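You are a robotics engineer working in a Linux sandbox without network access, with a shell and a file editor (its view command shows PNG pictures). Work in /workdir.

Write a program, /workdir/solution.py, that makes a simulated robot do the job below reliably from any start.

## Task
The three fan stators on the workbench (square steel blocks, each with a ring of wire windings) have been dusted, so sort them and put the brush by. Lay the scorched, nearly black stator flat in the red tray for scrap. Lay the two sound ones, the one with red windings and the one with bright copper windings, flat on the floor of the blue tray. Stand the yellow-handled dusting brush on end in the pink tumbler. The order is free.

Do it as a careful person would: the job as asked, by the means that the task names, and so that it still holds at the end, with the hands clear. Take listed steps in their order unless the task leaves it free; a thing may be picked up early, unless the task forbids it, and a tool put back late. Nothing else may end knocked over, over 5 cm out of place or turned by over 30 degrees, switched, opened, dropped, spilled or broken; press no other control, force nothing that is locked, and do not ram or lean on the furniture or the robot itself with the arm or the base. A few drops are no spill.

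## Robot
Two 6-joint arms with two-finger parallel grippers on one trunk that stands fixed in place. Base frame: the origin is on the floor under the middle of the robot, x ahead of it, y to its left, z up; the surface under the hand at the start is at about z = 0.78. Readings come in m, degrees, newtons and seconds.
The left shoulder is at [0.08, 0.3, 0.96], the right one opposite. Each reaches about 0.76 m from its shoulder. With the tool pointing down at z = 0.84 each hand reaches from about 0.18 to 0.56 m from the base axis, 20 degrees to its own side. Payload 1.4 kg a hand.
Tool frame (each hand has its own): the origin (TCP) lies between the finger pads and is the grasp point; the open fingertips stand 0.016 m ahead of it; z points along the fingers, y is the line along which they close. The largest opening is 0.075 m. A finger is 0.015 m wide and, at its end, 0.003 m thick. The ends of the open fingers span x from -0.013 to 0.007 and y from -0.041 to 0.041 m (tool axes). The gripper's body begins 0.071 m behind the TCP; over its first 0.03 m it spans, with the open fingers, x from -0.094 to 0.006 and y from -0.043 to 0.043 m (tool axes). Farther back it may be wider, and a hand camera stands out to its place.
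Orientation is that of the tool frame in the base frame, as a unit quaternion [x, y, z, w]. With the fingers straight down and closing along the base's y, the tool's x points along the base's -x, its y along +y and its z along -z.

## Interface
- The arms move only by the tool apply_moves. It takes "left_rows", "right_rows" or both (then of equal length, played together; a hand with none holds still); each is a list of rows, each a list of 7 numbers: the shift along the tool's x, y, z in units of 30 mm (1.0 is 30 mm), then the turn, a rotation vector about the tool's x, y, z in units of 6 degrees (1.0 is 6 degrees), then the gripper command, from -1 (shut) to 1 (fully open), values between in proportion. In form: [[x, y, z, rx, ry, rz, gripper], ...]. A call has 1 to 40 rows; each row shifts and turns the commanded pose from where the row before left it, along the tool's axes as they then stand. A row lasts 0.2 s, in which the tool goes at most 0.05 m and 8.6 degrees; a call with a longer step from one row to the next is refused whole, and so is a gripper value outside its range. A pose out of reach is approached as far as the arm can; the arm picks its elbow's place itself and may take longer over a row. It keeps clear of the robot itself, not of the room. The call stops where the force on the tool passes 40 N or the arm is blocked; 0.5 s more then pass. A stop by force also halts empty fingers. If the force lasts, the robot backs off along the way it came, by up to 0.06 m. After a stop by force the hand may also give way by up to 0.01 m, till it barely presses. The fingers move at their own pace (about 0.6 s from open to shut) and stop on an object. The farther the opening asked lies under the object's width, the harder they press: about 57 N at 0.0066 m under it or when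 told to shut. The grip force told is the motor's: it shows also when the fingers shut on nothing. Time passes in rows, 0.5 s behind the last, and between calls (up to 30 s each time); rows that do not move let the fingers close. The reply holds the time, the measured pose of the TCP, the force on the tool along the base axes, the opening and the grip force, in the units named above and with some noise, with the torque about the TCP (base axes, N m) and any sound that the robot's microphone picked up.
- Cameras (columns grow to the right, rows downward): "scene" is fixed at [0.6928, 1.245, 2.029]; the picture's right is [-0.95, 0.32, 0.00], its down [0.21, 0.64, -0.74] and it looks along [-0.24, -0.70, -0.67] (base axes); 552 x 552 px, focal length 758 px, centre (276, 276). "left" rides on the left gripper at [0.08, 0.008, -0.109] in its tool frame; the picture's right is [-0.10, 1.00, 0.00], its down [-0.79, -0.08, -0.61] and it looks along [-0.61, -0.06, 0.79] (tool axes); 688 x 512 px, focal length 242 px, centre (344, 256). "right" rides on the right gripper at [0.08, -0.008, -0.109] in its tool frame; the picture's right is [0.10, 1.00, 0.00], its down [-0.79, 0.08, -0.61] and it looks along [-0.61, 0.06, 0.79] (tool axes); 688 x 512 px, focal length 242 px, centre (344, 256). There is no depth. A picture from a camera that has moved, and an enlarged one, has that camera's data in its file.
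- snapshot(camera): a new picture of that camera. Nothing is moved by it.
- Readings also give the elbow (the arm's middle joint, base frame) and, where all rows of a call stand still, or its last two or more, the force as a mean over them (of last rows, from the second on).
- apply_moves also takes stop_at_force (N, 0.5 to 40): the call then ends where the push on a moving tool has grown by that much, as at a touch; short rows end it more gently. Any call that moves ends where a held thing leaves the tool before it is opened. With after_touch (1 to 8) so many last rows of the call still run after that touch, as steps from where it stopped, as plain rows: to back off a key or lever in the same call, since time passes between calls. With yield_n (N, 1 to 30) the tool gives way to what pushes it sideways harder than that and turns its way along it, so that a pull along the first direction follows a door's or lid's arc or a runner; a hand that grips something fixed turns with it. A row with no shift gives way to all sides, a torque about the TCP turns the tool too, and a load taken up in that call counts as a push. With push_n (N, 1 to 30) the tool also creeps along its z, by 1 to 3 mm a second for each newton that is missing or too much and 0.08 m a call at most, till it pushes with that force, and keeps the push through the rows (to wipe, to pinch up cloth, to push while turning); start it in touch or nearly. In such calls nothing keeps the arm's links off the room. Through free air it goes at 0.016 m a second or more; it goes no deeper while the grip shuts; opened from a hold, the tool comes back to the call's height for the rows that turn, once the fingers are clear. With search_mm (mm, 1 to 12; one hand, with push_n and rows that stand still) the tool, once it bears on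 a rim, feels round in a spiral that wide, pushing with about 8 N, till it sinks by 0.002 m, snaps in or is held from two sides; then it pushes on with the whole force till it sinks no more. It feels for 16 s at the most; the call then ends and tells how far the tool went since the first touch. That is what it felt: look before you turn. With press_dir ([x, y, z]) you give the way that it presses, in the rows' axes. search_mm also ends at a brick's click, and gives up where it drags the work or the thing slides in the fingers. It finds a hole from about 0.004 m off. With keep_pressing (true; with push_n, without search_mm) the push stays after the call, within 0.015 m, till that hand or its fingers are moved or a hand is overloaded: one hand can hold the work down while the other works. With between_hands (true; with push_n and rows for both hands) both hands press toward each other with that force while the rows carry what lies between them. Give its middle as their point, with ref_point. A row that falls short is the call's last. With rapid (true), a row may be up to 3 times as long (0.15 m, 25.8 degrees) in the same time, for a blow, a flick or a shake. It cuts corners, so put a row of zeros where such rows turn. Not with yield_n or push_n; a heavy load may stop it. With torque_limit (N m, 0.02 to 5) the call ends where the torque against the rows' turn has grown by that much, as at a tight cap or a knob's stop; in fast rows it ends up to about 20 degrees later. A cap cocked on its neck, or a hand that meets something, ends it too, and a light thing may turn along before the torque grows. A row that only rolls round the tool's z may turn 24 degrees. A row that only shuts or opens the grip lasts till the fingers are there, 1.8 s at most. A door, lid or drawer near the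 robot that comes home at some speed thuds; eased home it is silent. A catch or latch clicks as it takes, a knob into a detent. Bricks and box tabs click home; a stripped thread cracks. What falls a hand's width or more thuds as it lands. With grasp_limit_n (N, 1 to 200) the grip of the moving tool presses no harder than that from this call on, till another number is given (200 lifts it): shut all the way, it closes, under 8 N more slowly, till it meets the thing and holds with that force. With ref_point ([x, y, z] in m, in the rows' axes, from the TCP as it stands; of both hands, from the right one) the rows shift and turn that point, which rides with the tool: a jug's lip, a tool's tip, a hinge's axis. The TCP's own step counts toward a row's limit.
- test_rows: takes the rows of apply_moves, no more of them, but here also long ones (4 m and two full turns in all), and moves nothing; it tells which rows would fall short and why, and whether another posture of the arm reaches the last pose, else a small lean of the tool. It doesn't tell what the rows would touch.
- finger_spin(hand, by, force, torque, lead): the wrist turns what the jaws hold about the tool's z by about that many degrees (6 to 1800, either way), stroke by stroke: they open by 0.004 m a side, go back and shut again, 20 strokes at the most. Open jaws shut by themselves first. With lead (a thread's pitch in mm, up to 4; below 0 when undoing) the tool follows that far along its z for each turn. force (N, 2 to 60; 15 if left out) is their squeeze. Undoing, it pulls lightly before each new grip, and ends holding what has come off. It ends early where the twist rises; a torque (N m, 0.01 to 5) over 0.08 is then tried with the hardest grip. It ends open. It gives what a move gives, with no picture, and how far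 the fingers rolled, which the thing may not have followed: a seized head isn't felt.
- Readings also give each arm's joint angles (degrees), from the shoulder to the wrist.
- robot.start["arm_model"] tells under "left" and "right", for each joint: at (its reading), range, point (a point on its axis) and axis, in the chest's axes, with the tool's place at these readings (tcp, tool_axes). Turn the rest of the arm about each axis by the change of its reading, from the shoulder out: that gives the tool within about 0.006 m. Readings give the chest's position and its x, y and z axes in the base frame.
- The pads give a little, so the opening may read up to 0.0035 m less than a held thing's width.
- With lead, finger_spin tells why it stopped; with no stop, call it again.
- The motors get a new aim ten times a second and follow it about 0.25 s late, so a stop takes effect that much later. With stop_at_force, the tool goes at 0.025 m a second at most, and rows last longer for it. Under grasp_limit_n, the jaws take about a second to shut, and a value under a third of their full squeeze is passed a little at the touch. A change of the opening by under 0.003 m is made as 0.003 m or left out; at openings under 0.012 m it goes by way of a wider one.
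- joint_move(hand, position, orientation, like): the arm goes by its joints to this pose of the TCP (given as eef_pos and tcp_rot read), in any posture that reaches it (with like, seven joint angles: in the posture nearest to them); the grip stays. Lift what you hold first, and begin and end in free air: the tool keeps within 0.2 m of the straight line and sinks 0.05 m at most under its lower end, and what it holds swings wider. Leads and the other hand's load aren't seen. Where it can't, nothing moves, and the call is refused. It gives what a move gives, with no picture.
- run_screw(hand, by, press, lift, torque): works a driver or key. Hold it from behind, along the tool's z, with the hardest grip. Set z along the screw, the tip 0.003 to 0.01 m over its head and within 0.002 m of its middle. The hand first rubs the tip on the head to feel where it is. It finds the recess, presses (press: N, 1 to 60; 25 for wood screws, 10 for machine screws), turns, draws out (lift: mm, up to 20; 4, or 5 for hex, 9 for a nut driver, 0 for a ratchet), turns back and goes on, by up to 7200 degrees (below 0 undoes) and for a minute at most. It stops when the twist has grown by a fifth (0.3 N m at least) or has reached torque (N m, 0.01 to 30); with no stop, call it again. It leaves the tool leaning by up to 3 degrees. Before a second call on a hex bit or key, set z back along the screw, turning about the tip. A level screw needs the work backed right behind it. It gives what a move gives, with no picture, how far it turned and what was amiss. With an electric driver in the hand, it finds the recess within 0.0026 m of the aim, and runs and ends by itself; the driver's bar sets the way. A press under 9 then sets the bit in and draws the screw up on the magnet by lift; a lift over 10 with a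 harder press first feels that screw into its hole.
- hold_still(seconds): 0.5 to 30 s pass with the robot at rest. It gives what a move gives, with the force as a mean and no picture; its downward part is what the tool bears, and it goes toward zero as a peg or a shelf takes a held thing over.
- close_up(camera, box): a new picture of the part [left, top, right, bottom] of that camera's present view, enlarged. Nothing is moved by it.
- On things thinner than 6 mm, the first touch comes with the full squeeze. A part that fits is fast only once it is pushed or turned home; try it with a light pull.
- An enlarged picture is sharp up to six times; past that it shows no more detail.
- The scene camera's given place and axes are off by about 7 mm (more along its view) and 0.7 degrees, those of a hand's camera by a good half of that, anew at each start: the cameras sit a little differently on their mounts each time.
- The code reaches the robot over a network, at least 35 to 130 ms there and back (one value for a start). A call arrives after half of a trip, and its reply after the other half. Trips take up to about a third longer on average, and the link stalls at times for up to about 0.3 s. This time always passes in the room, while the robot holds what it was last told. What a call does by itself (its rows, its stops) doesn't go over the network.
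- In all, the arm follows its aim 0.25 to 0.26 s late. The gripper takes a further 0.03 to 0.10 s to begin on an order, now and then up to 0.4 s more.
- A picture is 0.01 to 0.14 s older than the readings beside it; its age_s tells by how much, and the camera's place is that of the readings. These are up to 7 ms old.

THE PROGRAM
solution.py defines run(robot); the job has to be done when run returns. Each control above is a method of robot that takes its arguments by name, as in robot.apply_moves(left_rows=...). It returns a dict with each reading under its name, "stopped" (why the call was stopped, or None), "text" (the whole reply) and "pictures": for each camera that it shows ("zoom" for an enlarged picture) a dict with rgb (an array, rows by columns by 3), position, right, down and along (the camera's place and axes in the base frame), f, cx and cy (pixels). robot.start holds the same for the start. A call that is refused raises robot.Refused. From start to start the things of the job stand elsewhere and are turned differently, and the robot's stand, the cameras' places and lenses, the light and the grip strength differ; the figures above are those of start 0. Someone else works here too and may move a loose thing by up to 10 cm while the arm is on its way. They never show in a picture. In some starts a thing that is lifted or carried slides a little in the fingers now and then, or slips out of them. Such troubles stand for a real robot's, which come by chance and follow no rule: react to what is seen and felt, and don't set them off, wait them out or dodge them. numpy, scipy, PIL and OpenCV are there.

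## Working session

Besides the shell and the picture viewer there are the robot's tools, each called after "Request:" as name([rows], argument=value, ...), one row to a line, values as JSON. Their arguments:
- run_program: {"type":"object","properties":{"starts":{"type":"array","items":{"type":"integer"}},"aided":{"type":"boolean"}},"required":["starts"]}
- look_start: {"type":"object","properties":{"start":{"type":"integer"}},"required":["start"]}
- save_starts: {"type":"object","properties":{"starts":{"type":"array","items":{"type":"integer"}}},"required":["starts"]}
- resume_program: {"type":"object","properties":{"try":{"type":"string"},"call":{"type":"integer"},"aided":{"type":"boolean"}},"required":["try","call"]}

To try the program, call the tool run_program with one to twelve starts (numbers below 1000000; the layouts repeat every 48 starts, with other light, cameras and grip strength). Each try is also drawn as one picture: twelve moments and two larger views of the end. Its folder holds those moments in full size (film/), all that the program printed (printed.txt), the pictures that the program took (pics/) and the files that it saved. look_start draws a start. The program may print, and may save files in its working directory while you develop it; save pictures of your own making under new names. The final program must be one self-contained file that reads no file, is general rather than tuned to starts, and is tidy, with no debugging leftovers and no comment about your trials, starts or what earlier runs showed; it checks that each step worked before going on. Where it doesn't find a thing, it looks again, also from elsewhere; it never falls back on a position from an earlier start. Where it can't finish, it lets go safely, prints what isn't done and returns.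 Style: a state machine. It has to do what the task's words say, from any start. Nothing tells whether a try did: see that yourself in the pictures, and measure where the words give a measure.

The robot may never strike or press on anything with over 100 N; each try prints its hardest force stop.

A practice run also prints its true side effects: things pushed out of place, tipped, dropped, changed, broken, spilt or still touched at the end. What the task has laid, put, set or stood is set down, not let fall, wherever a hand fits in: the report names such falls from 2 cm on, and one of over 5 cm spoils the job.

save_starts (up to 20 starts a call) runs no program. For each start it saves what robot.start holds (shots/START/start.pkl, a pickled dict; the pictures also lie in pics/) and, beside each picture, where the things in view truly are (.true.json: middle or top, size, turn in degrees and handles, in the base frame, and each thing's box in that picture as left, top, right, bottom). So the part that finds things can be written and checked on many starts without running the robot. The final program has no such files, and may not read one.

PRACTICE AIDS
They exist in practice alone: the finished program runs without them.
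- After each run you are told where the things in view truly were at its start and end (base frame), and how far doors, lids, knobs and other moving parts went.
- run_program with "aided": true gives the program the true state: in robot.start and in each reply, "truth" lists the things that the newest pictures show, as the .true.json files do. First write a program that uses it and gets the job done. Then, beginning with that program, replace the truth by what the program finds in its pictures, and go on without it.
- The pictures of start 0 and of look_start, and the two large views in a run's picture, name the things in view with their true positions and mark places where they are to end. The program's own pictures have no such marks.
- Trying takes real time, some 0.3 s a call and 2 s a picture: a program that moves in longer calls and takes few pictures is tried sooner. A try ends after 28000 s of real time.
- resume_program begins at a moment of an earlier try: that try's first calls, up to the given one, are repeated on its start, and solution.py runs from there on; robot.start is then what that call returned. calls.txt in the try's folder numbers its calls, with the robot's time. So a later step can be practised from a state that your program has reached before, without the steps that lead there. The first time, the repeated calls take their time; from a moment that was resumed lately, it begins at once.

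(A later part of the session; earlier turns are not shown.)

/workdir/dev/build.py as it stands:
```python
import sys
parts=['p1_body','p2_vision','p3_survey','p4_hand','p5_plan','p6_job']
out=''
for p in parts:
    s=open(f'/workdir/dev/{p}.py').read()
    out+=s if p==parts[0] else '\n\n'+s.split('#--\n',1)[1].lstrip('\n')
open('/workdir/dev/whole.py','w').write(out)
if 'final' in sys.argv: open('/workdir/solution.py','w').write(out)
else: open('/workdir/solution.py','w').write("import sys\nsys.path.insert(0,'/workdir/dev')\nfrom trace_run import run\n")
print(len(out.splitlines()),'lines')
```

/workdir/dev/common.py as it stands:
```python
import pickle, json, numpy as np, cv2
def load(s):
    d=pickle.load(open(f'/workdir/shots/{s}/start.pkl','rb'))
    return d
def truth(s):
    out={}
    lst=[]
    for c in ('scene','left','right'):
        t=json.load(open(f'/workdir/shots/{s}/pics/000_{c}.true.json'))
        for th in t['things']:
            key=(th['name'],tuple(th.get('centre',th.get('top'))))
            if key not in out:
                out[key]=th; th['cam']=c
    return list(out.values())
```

View /workdir/runs/014_start101/film.png

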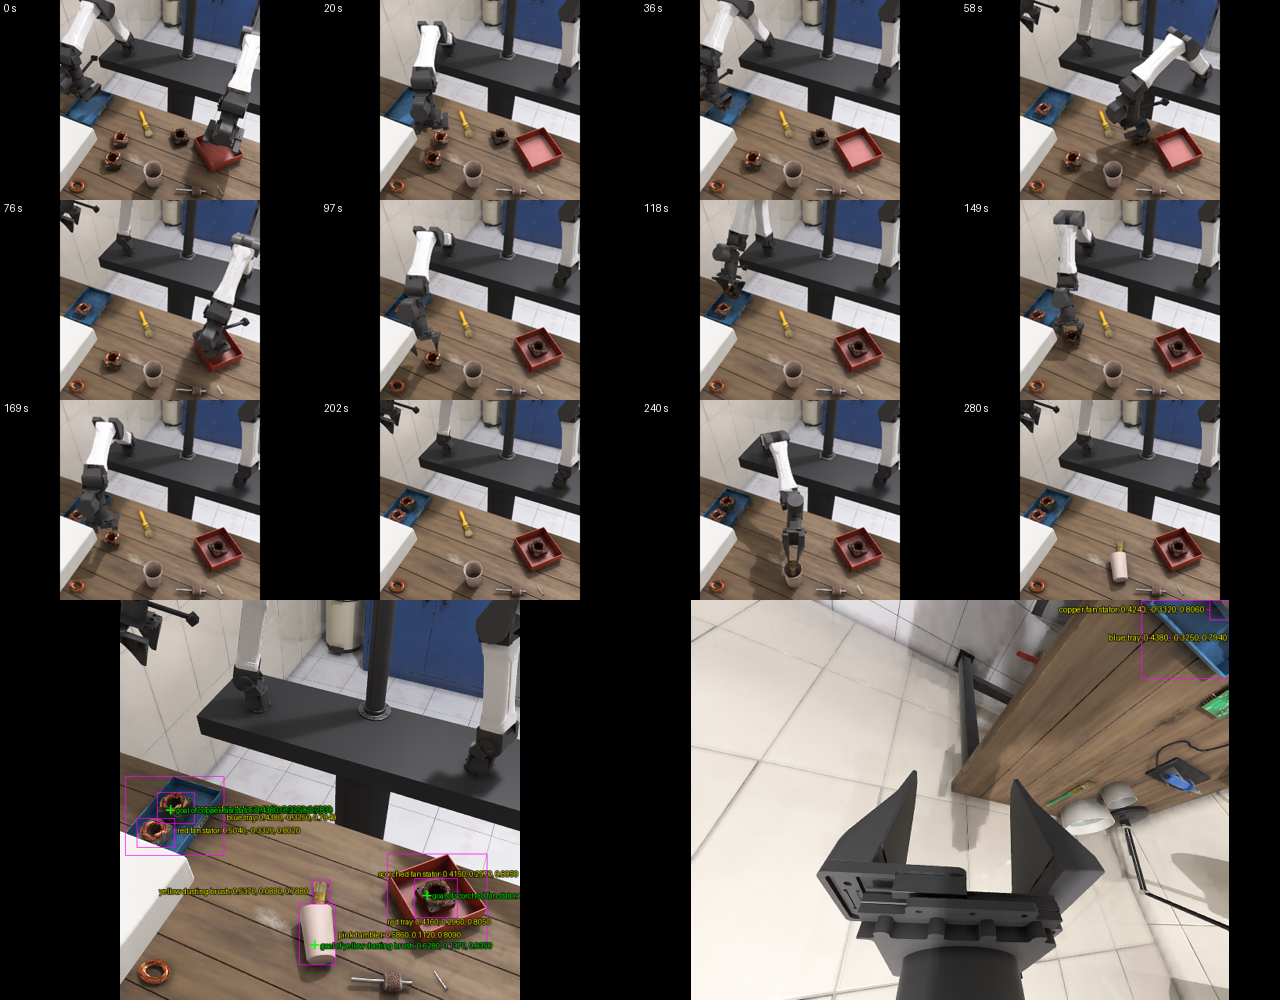

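View /workdir/runs/014_start100/film.png

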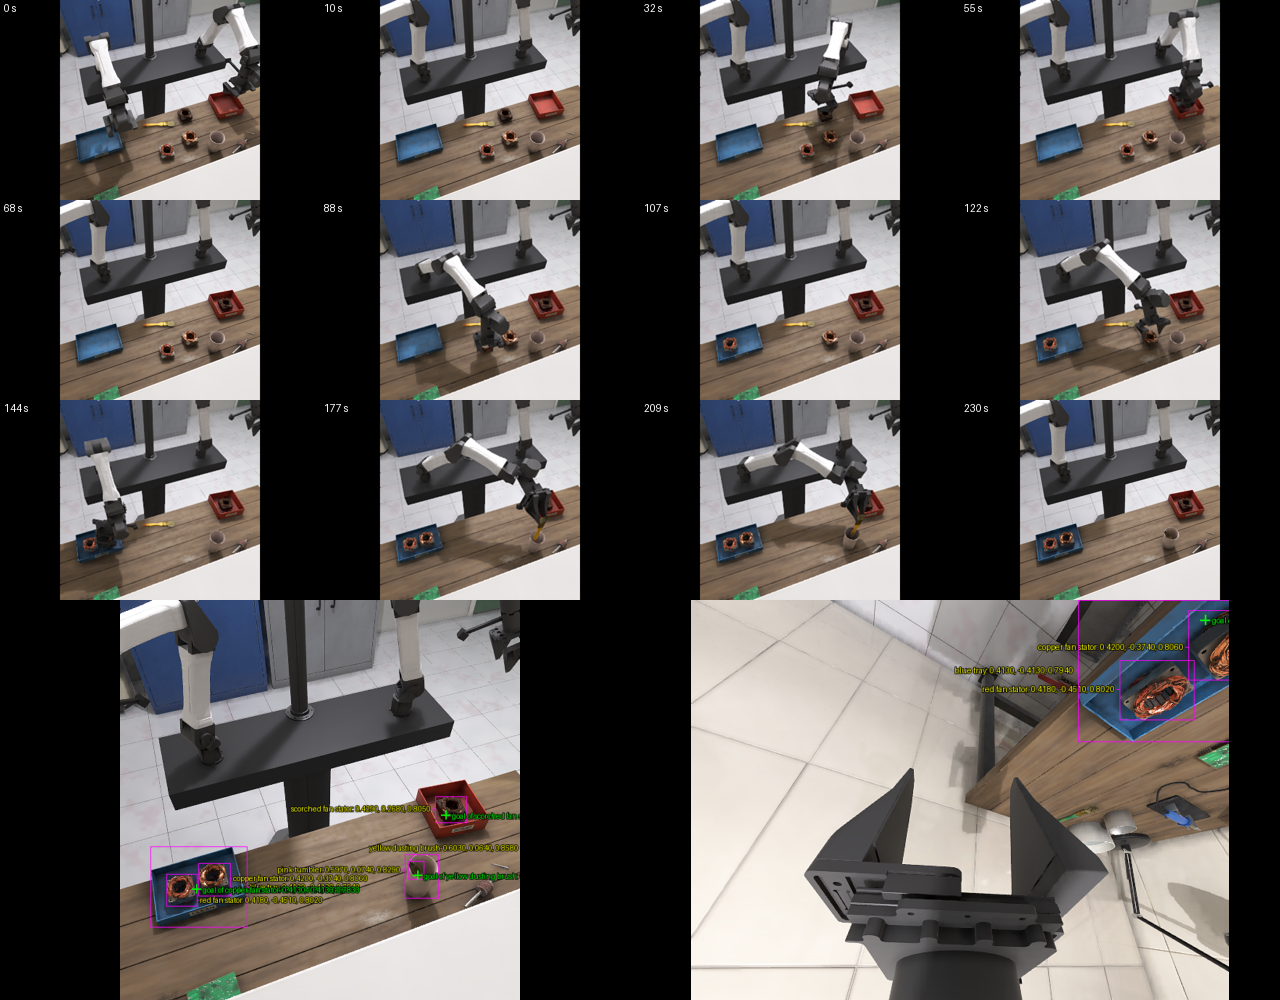

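```bash
cd /workdir/runs/014_start101; ls; ls film; ls pics | tail -30; tail -75 calls.txt | cut -c1-170
```

```text
calls.txt
film
film.png
pics
printed.txt
solution.py
00_0s.png
01_20s.png
02_36s.png
03_58s.png
04_76s.png
05_97s.png
06_118s.png
07_149s.png
08_169s.png
09_202s.png
10_240s.png
11_280s.png
284_zoom.json
284_zoom.png
291_zoom.json
291_zoom.png
297_scene.json
297_scene.png
298_zoom.json
298_zoom.png
299_zoom.json
299_zoom.png
300_zoom.json
300_zoom.png
301_zoom.json
301_zoom.png
302_zoom.json
302_zoom.png
303_zoom.json
303_zoom.png
304_zoom.json
304_zoom.png
305_zoom.json
305_zoom.png
306_zoom.json
306_zoom.png
307_zoom.json
307_zoom.png
308_zoom.json
308_zoom.png
309_zoom.json
309_zoom.png
204 213.7 s apply_moves
205 214.5 s apply_moves
206 214.6 s snapshot
207 215.5 s apply_moves
208 216.6 s apply_moves
209 217.4 s apply_moves
210 219.8 s apply_moves
211 220.6 s apply_moves
212 221.6 s apply_moves
213 223.4 s apply_moves
214 223.5 s snapshot
215 227.7 s apply_moves
216 227.8 s snapshot
217 228.1 s close_up
218 228.3 s close_up
219 229.4 s apply_moves
220 230.4 s apply_moves
221 230.5 s snapshot
222 230.8 s close_up
223 231.0 s close_up
224 232.0 s apply_moves
225 234.2 s apply_moves
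226 235.3 s apply_moves
227 235.4 s close_up
228 237.7 s apply_moves
229 238.5 s apply_moves
230 239.4 s apply_moves
231 240.2 s apply_moves
232 241.0 s apply_moves
233 241.8 s apply_moves
234 244.0 s apply_moves
235 245.2 s apply_moves
236 245.3 s snapshot
237 246.9 s apply_moves
238 247.9 s apply_moves
239 248.0 s snapshot
240 248.3 s close_up
241 248.5 s snapshot
242 250.4 s apply_moves
243 251.5 s apply_moves
244 251.6 s snapshot
245 251.8 s close_up
246 252.1 s close_up
247 253.2 s apply_moves
248 253.3 s snapshot
249 253.6 s close_up
250 253.8 s close_up
251 254.7 s apply_moves
252 257.0 s apply_moves
253 258.0 s apply_moves
254 258.1 s close_up
255 260.4 s apply_moves
256 261.2 s apply_moves
257 262.0 s apply_moves
258 262.9 s apply_moves
259 263.7 s apply_moves
260 264.5 s apply_moves
261 264.6 s close_up
262 265.9 s apply_moves
263 267.9 s apply_moves
264 269.5 s apply_moves
265 276.1 s apply_moves
266 276.2 s snapshot
267 276.4 s close_up
268 276.5 s close_up
269 276.7 s close_up
270 276.9 s close_up
271 277.2 s close_up
272 277.5 s close_up
273 277.9 s close_up
274 278.2 s close_up
275 278.6 s close_up
276 278.9 s close_up
277 279.4 s close_up
278 279.9 s close_up
```

```bash
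cd /workdir/runs/014_start101; ls pics/*.png | tail -42 | xargs -n1 basename | tr '\n' ' '; cat /workdir/dev/mont.py | head -30
```

```text
220_zoom.png 221_zoom.png 222_zoom.png 223_zoom.png 224_zoom.png 225_zoom.png 226_zoom.png 229_right.png 233_right.png 241_right.png 244_right.png 245_zoom.png 246_zoom.png 249_right.png 250_zoom.png 251_zoom.png 255_zoom.png 265_right.png 268_right.png 269_zoom.png 270_right.png 273_right.png 274_zoom.png 275_zoom.png 278_right.png 279_zoom.png 280_zoom.png 284_zoom.png 291_zoom.png 297_scene.png 298_zoom.png 299_zoom.png 300_zoom.png 301_zoom.png 302_zoom.png 303_zoom.png 304_zoom.png 305_zoom.png 306_zoom.png 307_zoom.png 308_zoom.png 309_zoom.png from common import *
import sys
for k in range(4):
    ims=[load(s)['pictures']['scene']['rgb'] for s in range(k*12,k*12+12)]
    print([i.shape for i in ims])
    ims=[cv2.resize(i,(552,552)) for i in ims]
    M=np.vstack([np.hstack(ims[r*4:r*4+4]) for r in range(3)])
    cv2.imwrite(f'../view/m{k}.png',M[...,::-1])
```

```bash
cd /workdir/dev; python3 build.py
```

```text
1696 lines
```

Request:
run_program(starts=[101,100], aided=true)

```text
start 101: the program ran to its end; ended at 459 s after 438 calls; force stops 0; side effects: tumbler tipped; tumbler was pushed out of place; picture: runs/015_start101/film.png
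truly, at the start (base frame, m): scorched fan stator middle [0.42, 0.135, 0.802], turned -135.0 degrees; red tray top [0.416, 0.296, 0.783], turned -134.0 degrees; red fan stator middle [0.528, -0.094, 0.799], turned -56.0 degrees; blue tray top [0.425, -0.325, 0.783], turned -178.0 degrees; copper fan stator middle [0.627, -0.07, 0.804], turned 34.0 degrees; yellow dusting brush middle [0.402, -0.043, 0.785], turned 43.0 degrees; pink tumbler middle [0.632, 0.109, 0.829], turned -18.0 degrees; red tray middle [0.416, 0.296, 0.805], turned -134.0 degrees; blue tray middle [0.425, -0.325, 0.794], turned -178.0 degrees; stator bolt middle [0.567, 0.35, 0.783], turned -130.0 degrees; fan rotor middle [0.617, 0.251, 0.796], turned -70.0 degrees; fan regulator board middle [0.63, -0.375, 0.788], turned -86.0 degrees; stator bolt middle [0.635, 0.383, 0.783], turned -60.0 degrees; fan capacitor middle [0.6, 0.54, 0.787], turned -30.0 degrees; hank of copper wire middle [0.765, -0.145, 0.786], turned -80.0 degrees; lead of the bench iron middle [0.775, -0.449, 0.786]
truly, at the end (base frame, m): scorched fan stator middle [0.419, 0.292, 0.805], turned -134.0 degrees; red tray top [0.416, 0.296, 0.783], turned -134.0 degrees; red fan stator middle [0.48, -0.327, 0.802], turned -84.0 degrees; blue tray top [0.426, -0.325, 0.783], turned -178.0 degrees; copper fan stator middle [0.408, -0.328, 0.806], turned 0.0 degrees; yellow dusting brush middle [0.638, 0.1, 0.789], turned -58.0 degrees; pink tumbler middle [0.589, 0.151, 0.809], turned -140.0 degrees; blue tray middle [0.426, -0.325, 0.794], turned -178.0 degrees; red tray middle [0.416, 0.296, 0.805], turned -134.0 degrees
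truly, parts that move: test key slides from 0 (shut) to 2 (open) mm: -0 at the start, -0 to -0 on the way, -0 at the end; tester power key slides from 0 (shut) to 2 (open) mm: -0 at the start, -0 to -0 on the way, -0 at the end; bench scale tare button slides from 0 (shut) to 2 (open) mm: -0 at the start, -0 to -0 on the way, -0 at the end; bottom right small parts cabinet drawer slides from 0 (shut) to 125 (open) mm: 0 at the start, 0 to 0 on the way, 0 at the end
Not done: the brush is not in the tumbler
calls 438 t 454.9 real 468 tries {'red stator': 3, 'scorched stator': 1, 'copper stator': 1, 'brush': 8}

start 100: the program ran to its end; ended at 222 s after 214 calls; force stops 0; side effects: tumbler tipped; tumbler was pushed out of place; picture: runs/015_start100/film.png
truly, at the start (base frame, m): scorched fan stator middle [0.414, 0.036, 0.802], turned -1.0 degrees; red tray top [0.428, 0.27, 0.783], turned 84.0 degrees; red fan stator middle [0.572, -0.128, 0.799], turned -97.0 degrees; blue tray top [0.413, -0.413, 0.783], turned 90.0 degrees; copper fan stator middle [0.55, -0.001, 0.804], turned 92.0 degrees; yellow dusting brush middle [0.412, -0.11, 0.785], turned 73.0 degrees; pink tumbler middle [0.623, 0.089, 0.829], turned 71.0 degrees; red tray middle [0.428, 0.27, 0.805], turned 84.0 degrees; blue tray middle [0.413, -0.413, 0.794], turned 90.0 degrees; stator bolt middle [0.617, 0.3, 0.783], turned -130.0 degrees; fan rotor middle [0.667, 0.201, 0.796], turned -70.0 degrees; fan regulator board middle [0.68, -0.425, 0.788], turned -86.0 degrees; hank of copper wire middle [0.815, -0.195, 0.786], turned -80.0 degrees
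truly, at the end (base frame, m): scorched fan stator middle [0.426, 0.268, 0.805], turned -7.0 degrees; red tray top [0.428, 0.27, 0.783], turned 84.0 degrees; red fan stator middle [0.417, -0.449, 0.802], turned 180.0 degrees; blue tray top [0.413, -0.413, 0.783], turned 90.0 degrees; copper fan stator middle [0.42, -0.377, 0.806], turned -2.0 degrees; yellow dusting brush middle [0.555, 0.083, 0.789], turned 164.0 degrees; pink tumbler middle [0.594, 0.078, 0.809], turned 64.0 degrees; blue tray middle [0.413, -0.413, 0.794], turned 90.0 degrees
truly, parts that move: bench scale tare button slides from 0 (shut) to 2 (open) mm: -0 at the start, -0 to -0 on the way, -0 at the end; test key slides from 0 (shut) to 2 (open) mm: -0 at the start, -0 to -0 on the way, -0 at the end; tester power key slides from 0 (shut) to 2 (open) mm: -0 at the start, -0 to -0 on the way, -0 at the end
All done.
calls 214 t 219.1 real 212 tries {'scorched stator': 1, 'red stator': 1, 'copper stator': 2, 'brush': 1}
```

```bash
cd /workdir/dev; python3 brief.py '015*'; awk '/move brush/{f=1} f' ../runs/015_start100/trace.txt | head -70
```

```text
== 015_start100
 15found6s: 25found7l:tumtu[-1,-16],redtr[55,-9],blutr[-28,-14],redst[-6,-21],copst[-1,-12],brubr[1,-59]
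26 scorched stator left cost 0.5 lean 5 grip [0,0,4]  to red tray | g618 41CAR t6/-6 REL[-2,-2,1] 70found6s:
70 red stator right cost 0.7 lean 30 grip [0,0,4]  to blue tray | g603 88CAR t-2/-6 REL[5,7,1] 114found6s:
114 copper stator right cost 2.0 lean 45 grip [0,0,4]  to blue tray | 117sightF:copper 117REC 129found6s:
129 brush right cost 0.6 lean -5 grip [37,0,11]  to tumbler | t2/-11 g251 141CAR 146CAR sb:T[24,-29,0][13,-21,25] sb:T[25,-29,0][15,-20,24] REL[-15,19,-7] 179found6s:brubr[64,-5]tilt71
179 copper stator right cost 2.1 lean 30 grip [0,0,4]  to blue tray | g625 190CAR t8/-6 REL[5,-1,4] 214found6s:brubr[65,-5]tilt71
== 015_start101

16 red stator right cost 0.4 lean 20 grip [0,0,4]  to blue tray | 20fit:red0.02 20sightF:red 20REC
33 scorched stator left cost 0.5 lean 0 grip [0,0,4]  to red tray | g618 45CAR t1/-6 REL[5,0,1]
69 copper stator right cost 1.6 lean 45 grip [0,0,4]  to blue tray | g618 85CAR t1/-6 REL[27,-2,2] 106sightF:copper
115 brush right cost 1.6 lean 5 grip [35,0,11]  to tumbler | t6/-6 g254 129CAR sb:T[27,3,0][14,7,31] sb:T[31,2,0][15,8,33] 149settleF[0,0,-21][0,0,0] 149REC 151CAR 156CAR 161CAR sb:T[37,-1,0][17,6,28] sb:T[39,-2,0][19,6,28] 182settleF[-1,-1,-17][-2,0,0] 182REC 184CAR 188CAR t1/-22 REL[-6,-15,1]
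209 brush right cost 0.4 lean -5 grip [37,0,11]  to tumbler | t3/-6 g251 221CAR sb:T[5,-6,0][2,6,20] sb:T[7,-6,0][5,5,21] REL[-2,-3,-9] 259found6s:
259 red stator right cost 5.6 lean 45 grip [-9,-9,21] DRAG [0,-75] to None | g t-6/-18 289found6s:
289 red stator right cost 2.6 lean 30 grip [0,0,4]  to blue tray | g599 302CAR t-2/-6 REL[5,-4,2] 330found6s:
330 brush left cost 6.9 lean 40 grip [-52,0,11]  to tumbler | 333fit:brush0.07 333sightF:brush 333REC 348found6s:
348 brush left cost 7.6 lean 40 grip [-52,0,11]  to tumbler | 351fit:brush0.06 351sightF:brush 351REC 366found6s:
366 brush left cost 8.4 lean 40 grip [-52,0,11]  to None | 369fit:brush0.07 369sightF:brush 369REC 384found6s:
384 brush left cost 8.3 lean 40 grip [-52,0,11]  to None | 387fit:brush0.07 387sightF:brush 387REC 402found6s:
402 brush left cost 8.7 lean 40 grip [-52,0,11]  to None | 405fit:brush0.07 405sightF:brush 405REC 420found6s:
420 brush left cost 10.2 lean 40 grip [-52,0,11]  to None | 423fit:brush0.07 423sightF:brush 423REC 438found6s:
129 130.4   move brush right cost 0.6 lean -5 grip [37,0,11]  to tumbler
129 130.4 APPROACH
132 140.3   fit brush 0.90 d [-5,18,-3]
132 140.3   sight brush True err [4,-16,2][0,0,3]
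134 142.7   settle True [1,-1,2][0,0,0] trim [-4,1,-6][0,1,0]
135 142.7   fit brush 0.81 d [-2,-1,-1]
135 142.7   sight brush True err [5,-15,3][0,0,3]
136 143.7   settle True [1,0,2][0,0,0] trim [-4,-1,-5][-1,1,-1]
136 143.7 GRASP
138 146.3   touch 2 trim -11
139 147.3   gap 0.0251
141 150.1 CARRY
142 150.1   fit brush 0.82 d [0,-2,-1]
142 150.1   fit brush 0.83 d [-9,-32,24]
142 150.1   load True [0,0,0][0,0,0] gap 0.0251
143 155.4 AIM
145 156.4   fit brush 0.84 d [9,0,-2]
145 156.4   fit brush 0.85 d [-18,0,-32]
145 156.4   load True [0,0,0][0,0,0] gap 0.0249
146 156.4   fit tumbler 0.65 d [2,15,0]
146 156.4 CARRY
147 156.4   fit brush 0.84 d [9,0,-2]
147 156.4   fit brush 0.85 d [-18,0,-32]
147 156.4   load True [0,0,0][0,0,0] gap 0.0249
148 158.3 AIM
149 158.3   fit brush 0.85 d [6,0,-2]
149 158.3   fit brush 0.85 d [-17,0,-29]
149 158.3   load True [0,0,0][0,0,0] gap 0.0249
150 158.3   fit tumbler 0.64 d [1,0,0]
151 158.3   fit brush 0.85 d [19,-17,-20]
151 158.3   sight_brush True err [24,-29,0][0,0,0] vs truth [13,-21,25]
152 160.2   settle True [0,-1,3][0,0,0] trim [0,2,-7][0,0,0]
153 160.2   fit brush 0.85 d [5,0,-1]
153 160.2   fit brush 0.87 d [-16,0,-30]
153 160.2   load True [0,0,0][0,0,0] gap 0.0249
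154 160.2   fit tumbler 0.73 d [1,0,0]
155 160.2   fit brush 0.89 d [19,-16,-20]
155 160.2   sight_brush True err [25,-29,0][0,0,0] vs truth [15,-20,24]
156 161.6   settle True [-1,-1,3][0,0,0] trim [0,2,-7][0,0,0]
156 161.6 SET_DOWN
158 163.8   fit tumbler 0.70 d [0,-1,0]
164 170.4   settle True [0,0,-14][0,0,0] trim [-8,-9,-22][-6,5,0]
165 170.4   fit tumbler 0.54 d [-9,5,0]
165 170.4 RELEASE z [14] true [-15,19,-7]
168 175.3 SURVEY
179 182.1   found scene redtr[0,1] blutr[1,-1] scost[0,1] redst[0,-1] copst[0,-1] brubr[64,-5]tilt71
179 182.1 SEARCH
179 182.1 CHOOSE
179 182.1   move copper stator right cost 2.1 lean 30 grip [0,0,4]  to blue tray
179 182.1 APPROACH
182 191.1   fit copper stator 0.55 d [3,15,11]
182 191.1   sight copper stator True err [1,-13,-10][-2,3,3]
185 193.1   fit copper stator 0.64 d [0,0,1]
185 193.1   sight copper stator True err [1,-12,-11][-3,3,3]
185 193.1   settle True [-1,0,2][1,0,0] trim [1,2,-1][0,0,0]
185 193.1 GRASP
187 195.8   settle True [1,0,2][0,0,0] trim [-2,1,-8][0,1,0]
188 197.4   gap 0.0625
190 200.7 CARRY
191 200.7   fit copper stator 0.52 d [0,-1,1]
191 200.7   fit copper stator 0.54 d [-4,-1,-2]
191 200.7   load True [0,0,0][0,0,0] gap 0.0625
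192 205.1 AIM
193 206.2   settle True [-3,0,-8][0,1,0] trim [4,-5,16][-2,-2,0]
194 206.2   fit copper stator 0.64 d [0,-3,-10]
194 206.2   fit copper stator 0.69 d [1,0,-10]
194 206.2   load True [0,0,0][0,0,0] gap 0.0618
195 206.2   fit blue tray 0.76 d [0,2,0]
196 206.2   fit blue tray 0.95 d [8,-1,0]
196 206.2   sight blue tray True err [-7,2,-1][-1,3,3]
```

```bash
cd /workdir/dev; awk '/move brush/{f=1} f' ../runs/015_start101/trace.txt | head -75; cat fits.py
```

```text
115 116.9   move brush right cost 1.6 lean 5 grip [35,0,11]  to tumbler
115 116.9 APPROACH
118 126.3   fit brush 0.92 d [6,17,-3]
118 126.3   sight brush True err [-9,-21,4][2,-2,-2]
119 127.9   settle True [-1,1,-3][0,1,0] trim [0,0,0][0,0,0]
120 127.9   fit brush 0.82 d [-7,-1,0]
120 127.9   sight brush True err [-3,-20,4][2,-2,-2]
125 132.7   settle True [-2,-2,-5][0,1,0] trim [1,-1,0][0,0,0]
125 132.7 GRASP
127 135.3   touch 6 trim -6
128 136.9   gap 0.0254
129 138.7 CARRY
130 138.7   fit brush 0.82 d [-6,-4,-2]
130 138.7   fit brush 0.83 d [-27,-23,23]
130 138.7   load True [0,0,0][0,0,0] gap 0.0254
131 143.0 AIM
131 143.0   settle True [1,2,-9][0,0,0] trim [1,-1,0][0,0,0]
132 143.0   fit brush 0.87 d [9,4,-4]
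132 143.0   fit brush 0.87 d [-17,-5,-28]
132 143.0   load True [0,0,0][0,0,0] gap 0.0254
133 143.0   fit tumbler 0.72 d [0,0,0]
134 143.0   fit brush 0.63 d [21,0,-16]
134 143.0   sight_brush True err [27,3,0][0,0,0] vs truth [14,7,31]
136 145.8   settle True [1,-1,-3][0,0,0] trim [-3,3,13][1,-1,0]
137 145.8   fit brush 0.85 d [6,3,-3]
137 145.8   fit brush 0.85 d [-19,-5,-27]
137 145.8   load True [0,0,0][0,0,0] gap 0.0254
138 145.8   fit tumbler 0.76 d [-1,-2,0]
139 145.8   fit brush 0.62 d [24,-2,-18]
139 145.8   sight_brush True err [31,2,0][0,0,0] vs truth [15,8,33]
140 147.3 SET_DOWN
142 150.5   settle True [2,1,5][0,0,0] trim [0,1,-9][0,0,0]
143 150.5   fit tumbler 0.70 d [-3,-2,0]
149 157.1   settle False [0,0,-21][0,0,0] trim [-9,-11,-22][-6,6,-1]
149 157.1 RECOVER
151 160.5 CARRY
152 160.5   fit brush 0.85 d [5,3,-3]
152 160.5   fit brush 0.86 d [-17,-5,-28]
152 160.5   load True [0,0,0][0,0,0] gap 0.0251
153 162.2 AIM
155 163.2   fit brush 0.86 d [5,3,-3]
155 163.2   fit brush 0.86 d [-21,-7,-26]
155 163.2   load True [0,0,0][0,0,0] gap 0.0251
156 163.2   fit tumbler 0.57 d [-32,-26,0]
156 163.2 CARRY
157 163.2   fit brush 0.86 d [5,3,-3]
157 163.2   fit brush 0.86 d [-20,-7,-26]
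157 163.2   load True [0,0,0][0,0,0] gap 0.0251
158 165.3 AIM
160 166.4   fit brush 0.85 d [6,3,-2]
160 166.4   fit brush 0.86 d [-20,-7,-26]
160 166.4   load True [0,0,0][0,0,0] gap 0.0251
161 166.4   fit tumbler 0.70 d [-25,-2,0]
161 166.4 CARRY
162 166.4   fit brush 0.86 d [7,3,-3]
162 166.4   fit brush 0.87 d [-15,-5,-30]
162 166.4   load True [0,0,0][0,0,0] gap 0.0251
163 168.7 AIM
165 169.9   fit brush 0.86 d [11,1,-5]
165 169.9   fit brush 0.85 d [-19,1,-28]
165 169.9   load True [0,0,0][0,0,0] gap 0.0251
166 169.9   fit tumbler 0.74 d [0,0,0]
167 169.9   fit brush 0.72 d [27,-3,-21]
167 169.9   sight_brush True err [37,-1,0][0,0,0] vs truth [17,6,28]
170 172.7   fit brush 0.85 d [8,0,-3]
170 172.7   fit brush 0.86 d [-18,1,-28]
170 172.7   load True [0,0,0][0,0,0] gap 0.0251
171 172.7   fit tumbler 0.83 d [0,0,0]
172 172.7   fit brush 0.77 d [27,-5,-20]
172 172.7   sight_brush True err [39,-2,0][0,0,0] vs truth [19,6,28]
173 174.2 SET_DOWN
176 177.4   fit tumbler 0.73 d [-2,-1,0]
182 184.2   settle False [-1,-1,-17][-2,0,0] trim [-8,-11,-22][-6,6,-1]
182 184.2 RECOVER
184 187.7 CARRY
"""python3 fits.py RUN:from-to[:part,part] ... : draw the fits"""
import sys,pickle,glob,cv2,numpy as np
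def drawfit(e,w):
    rgb=cv2.imdecode(e['rgb'],1);k=w/max(rgb.shape[:2]);im=cv2.resize(rgb,None,fx=k,fy=k,interpolation=cv2.INTER_AREA)
    for f,wt,P in e['marks']:
        l=(P-e['pose'][0])@e['pose'][1]
        for u,v in (e['c']+e['f']*l[:,:2]/np.maximum(l[:,2:],.005))*k:
            if wt>0 and abs(u)<1e4 and abs(v)<1e4: cv2.circle(im,(int(u*8-4),int(v*8-4)),24 if f=='hole' else 5,(0,255,0) if f in('edge','hole') else (0,255,255),1 if f=='hole' else -1,cv2.LINE_AA,3)
    c=np.zeros((w,w,3),np.uint8);c[:im.shape[0],:im.shape[1]]=im[:w,:w];t=f"{e['n']} {e['state'][:7]} {e['name'][:10]} {e['match']:.2f}"
    cv2.putText(c,t,(2,12),0,.42,(0,0,0),3);cv2.putText(c,t,(2,12),0,.42,(255,255,255));return c
def save(ims,cols):
    while len(ims)%cols: ims.append(ims[0]*0)
    cv2.imwrite('/workdir/view/a.png',np.vstack([np.hstack(ims[i:i+cols]) for i in range(0,len(ims),cols)])[...,::-1])
def run_fits(r): return pickle.load(open(sorted(glob.glob(f'/workdir/runs/*start{r}' if '_' not in r else f'/workdir/runs/{r}'))[-1]+'/fits.pkl','rb'))
def pick(args):
    out=[]
    for a in args:
        r,span,*parts=a.split(':');lo,hi=(span.split('-')*2)[:2];parts=parts[0].split(',') if parts else ['']
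        out+=[e for e in run_fits(r) if int(lo)<=e['n']<=int(hi) and any(k in e['name']+e['state'] for k in parts)]
    return out
if __name__=='__main__':
    F=pick(sys.argv[1:]);cols=3 if len(F)<=3 else 4 if len(F)<=8 else 5 if len(F)<=10 else 6;save([drawfit(e,min(380,1500//cols)) for e in F[:24]],cols);print(len(F))
```

```bash
cd /workdir/dev; grep -n "found" ../runs/015_start100/trace.txt | head -3; sed -n '/move copper/,/SURVEY/p' ../runs/015_start101/trace.txt | head -50; python3 fits.py 015_start100:0-15:tumbler 015_start100:149-166 015_start101:86-106:blue,copper
```

```text
4: 15   9.9   found scene redtr[0,1] blutr[0,-3] copst[1,0] redst[0,-1] scost[0,0] brubr[-1,0]
7: 25  17.8   found left tumtu[-1,-16] redtr[55,-9] blutr[-28,-14] scost[-1,-3] redst[-6,-21] copst[-1,-12] brubr[1,-59]
42: 70  69.6   found scene redtr[0,1] blutr[0,-3] scost[0,1] redst[0,-1] copst[0,-1] brubr[0,0]
 69  69.0   move copper stator right cost 1.6 lean 45 grip [0,0,4]  to blue tray
 69  69.0 APPROACH
 72  79.0   fit copper stator 0.69 d [8,12,13]
 72  79.0   sight copper stator True err [-4,-14,-13][2,4,1]
 74  81.1   settle True [0,1,3][0,0,0] trim [-2,0,-11][-1,1,0]
 75  81.1   fit copper stator 0.64 d [-2,0,1]
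 75  81.1   sight copper stator True err [-2,-14,-14][1,4,1]
 80  85.3   settle True [-1,0,-3][0,0,0] trim [4,2,15][1,-2,0]
 80  85.3 GRASP
 83  90.1   gap 0.0618
 85  93.7 CARRY
 86  93.7   fit copper stator 0.53 d [1,1,0]
 86  93.7   fit copper stator 0.53 d [0,2,-2]
 86  93.7   load True [0,0,0][0,0,0] gap 0.0618
 87  98.2 AIM
 89  99.2   fit copper stator 0.60 d [1,1,0]
 89  99.2   fit copper stator 0.63 d [-2,1,-2]
 89  99.2   load True [0,0,0][0,0,0] gap 0.0618
 90  99.2   fit blue tray 0.85 d [-1,1,0]
 91  99.2   fit blue tray 0.66 d [18,-22,-3]
 91  99.2   sight blue tray True err [-22,9,3][7,-2,4]
 92 101.0   settle True [2,1,-3][-1,1,0] trim [18,-2,22][0,-6,1]
 93 101.0   fit copper stator 0.59 d [1,0,0]
 93 101.0   fit copper stator 0.55 d [-2,1,-4]
 93 101.0   load True [0,0,0][0,0,0] gap 0.0618
 94 101.0   fit blue tray 0.84 d [-1,0,0]
 95 101.0   fit blue tray 0.91 d [-15,12,19]
 95 101.0   sight blue tray True err [-5,2,-14][3,1,0]
 97 102.8   fit copper stator 0.66 d [1,1,0]
 97 102.8   fit copper stator 0.67 d [-2,0,-2]
 97 102.8   load True [0,0,0][0,0,0] gap 0.0618
 98 102.8   fit blue tray 0.88 d [-1,0,0]
 99 102.8   fit blue tray 0.94 d [1,-3,2]
 99 102.8   sight blue tray True err [-4,1,-15][5,3,3]
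100 104.5   settle True [1,2,3][0,-1,-1] trim [18,-2,22][0,-6,1]
100 104.5 SET_DOWN
103 109.3   touch 1 trim -6
103 109.3 RELEASE z [1] true [27,-2,2]
106 112.8   fit copper stator 0.72 d [23,-2,1]
106 112.8   sight copper stator False err [-4,1,-15][5,3,3]
106 112.8 SURVEY
28
```

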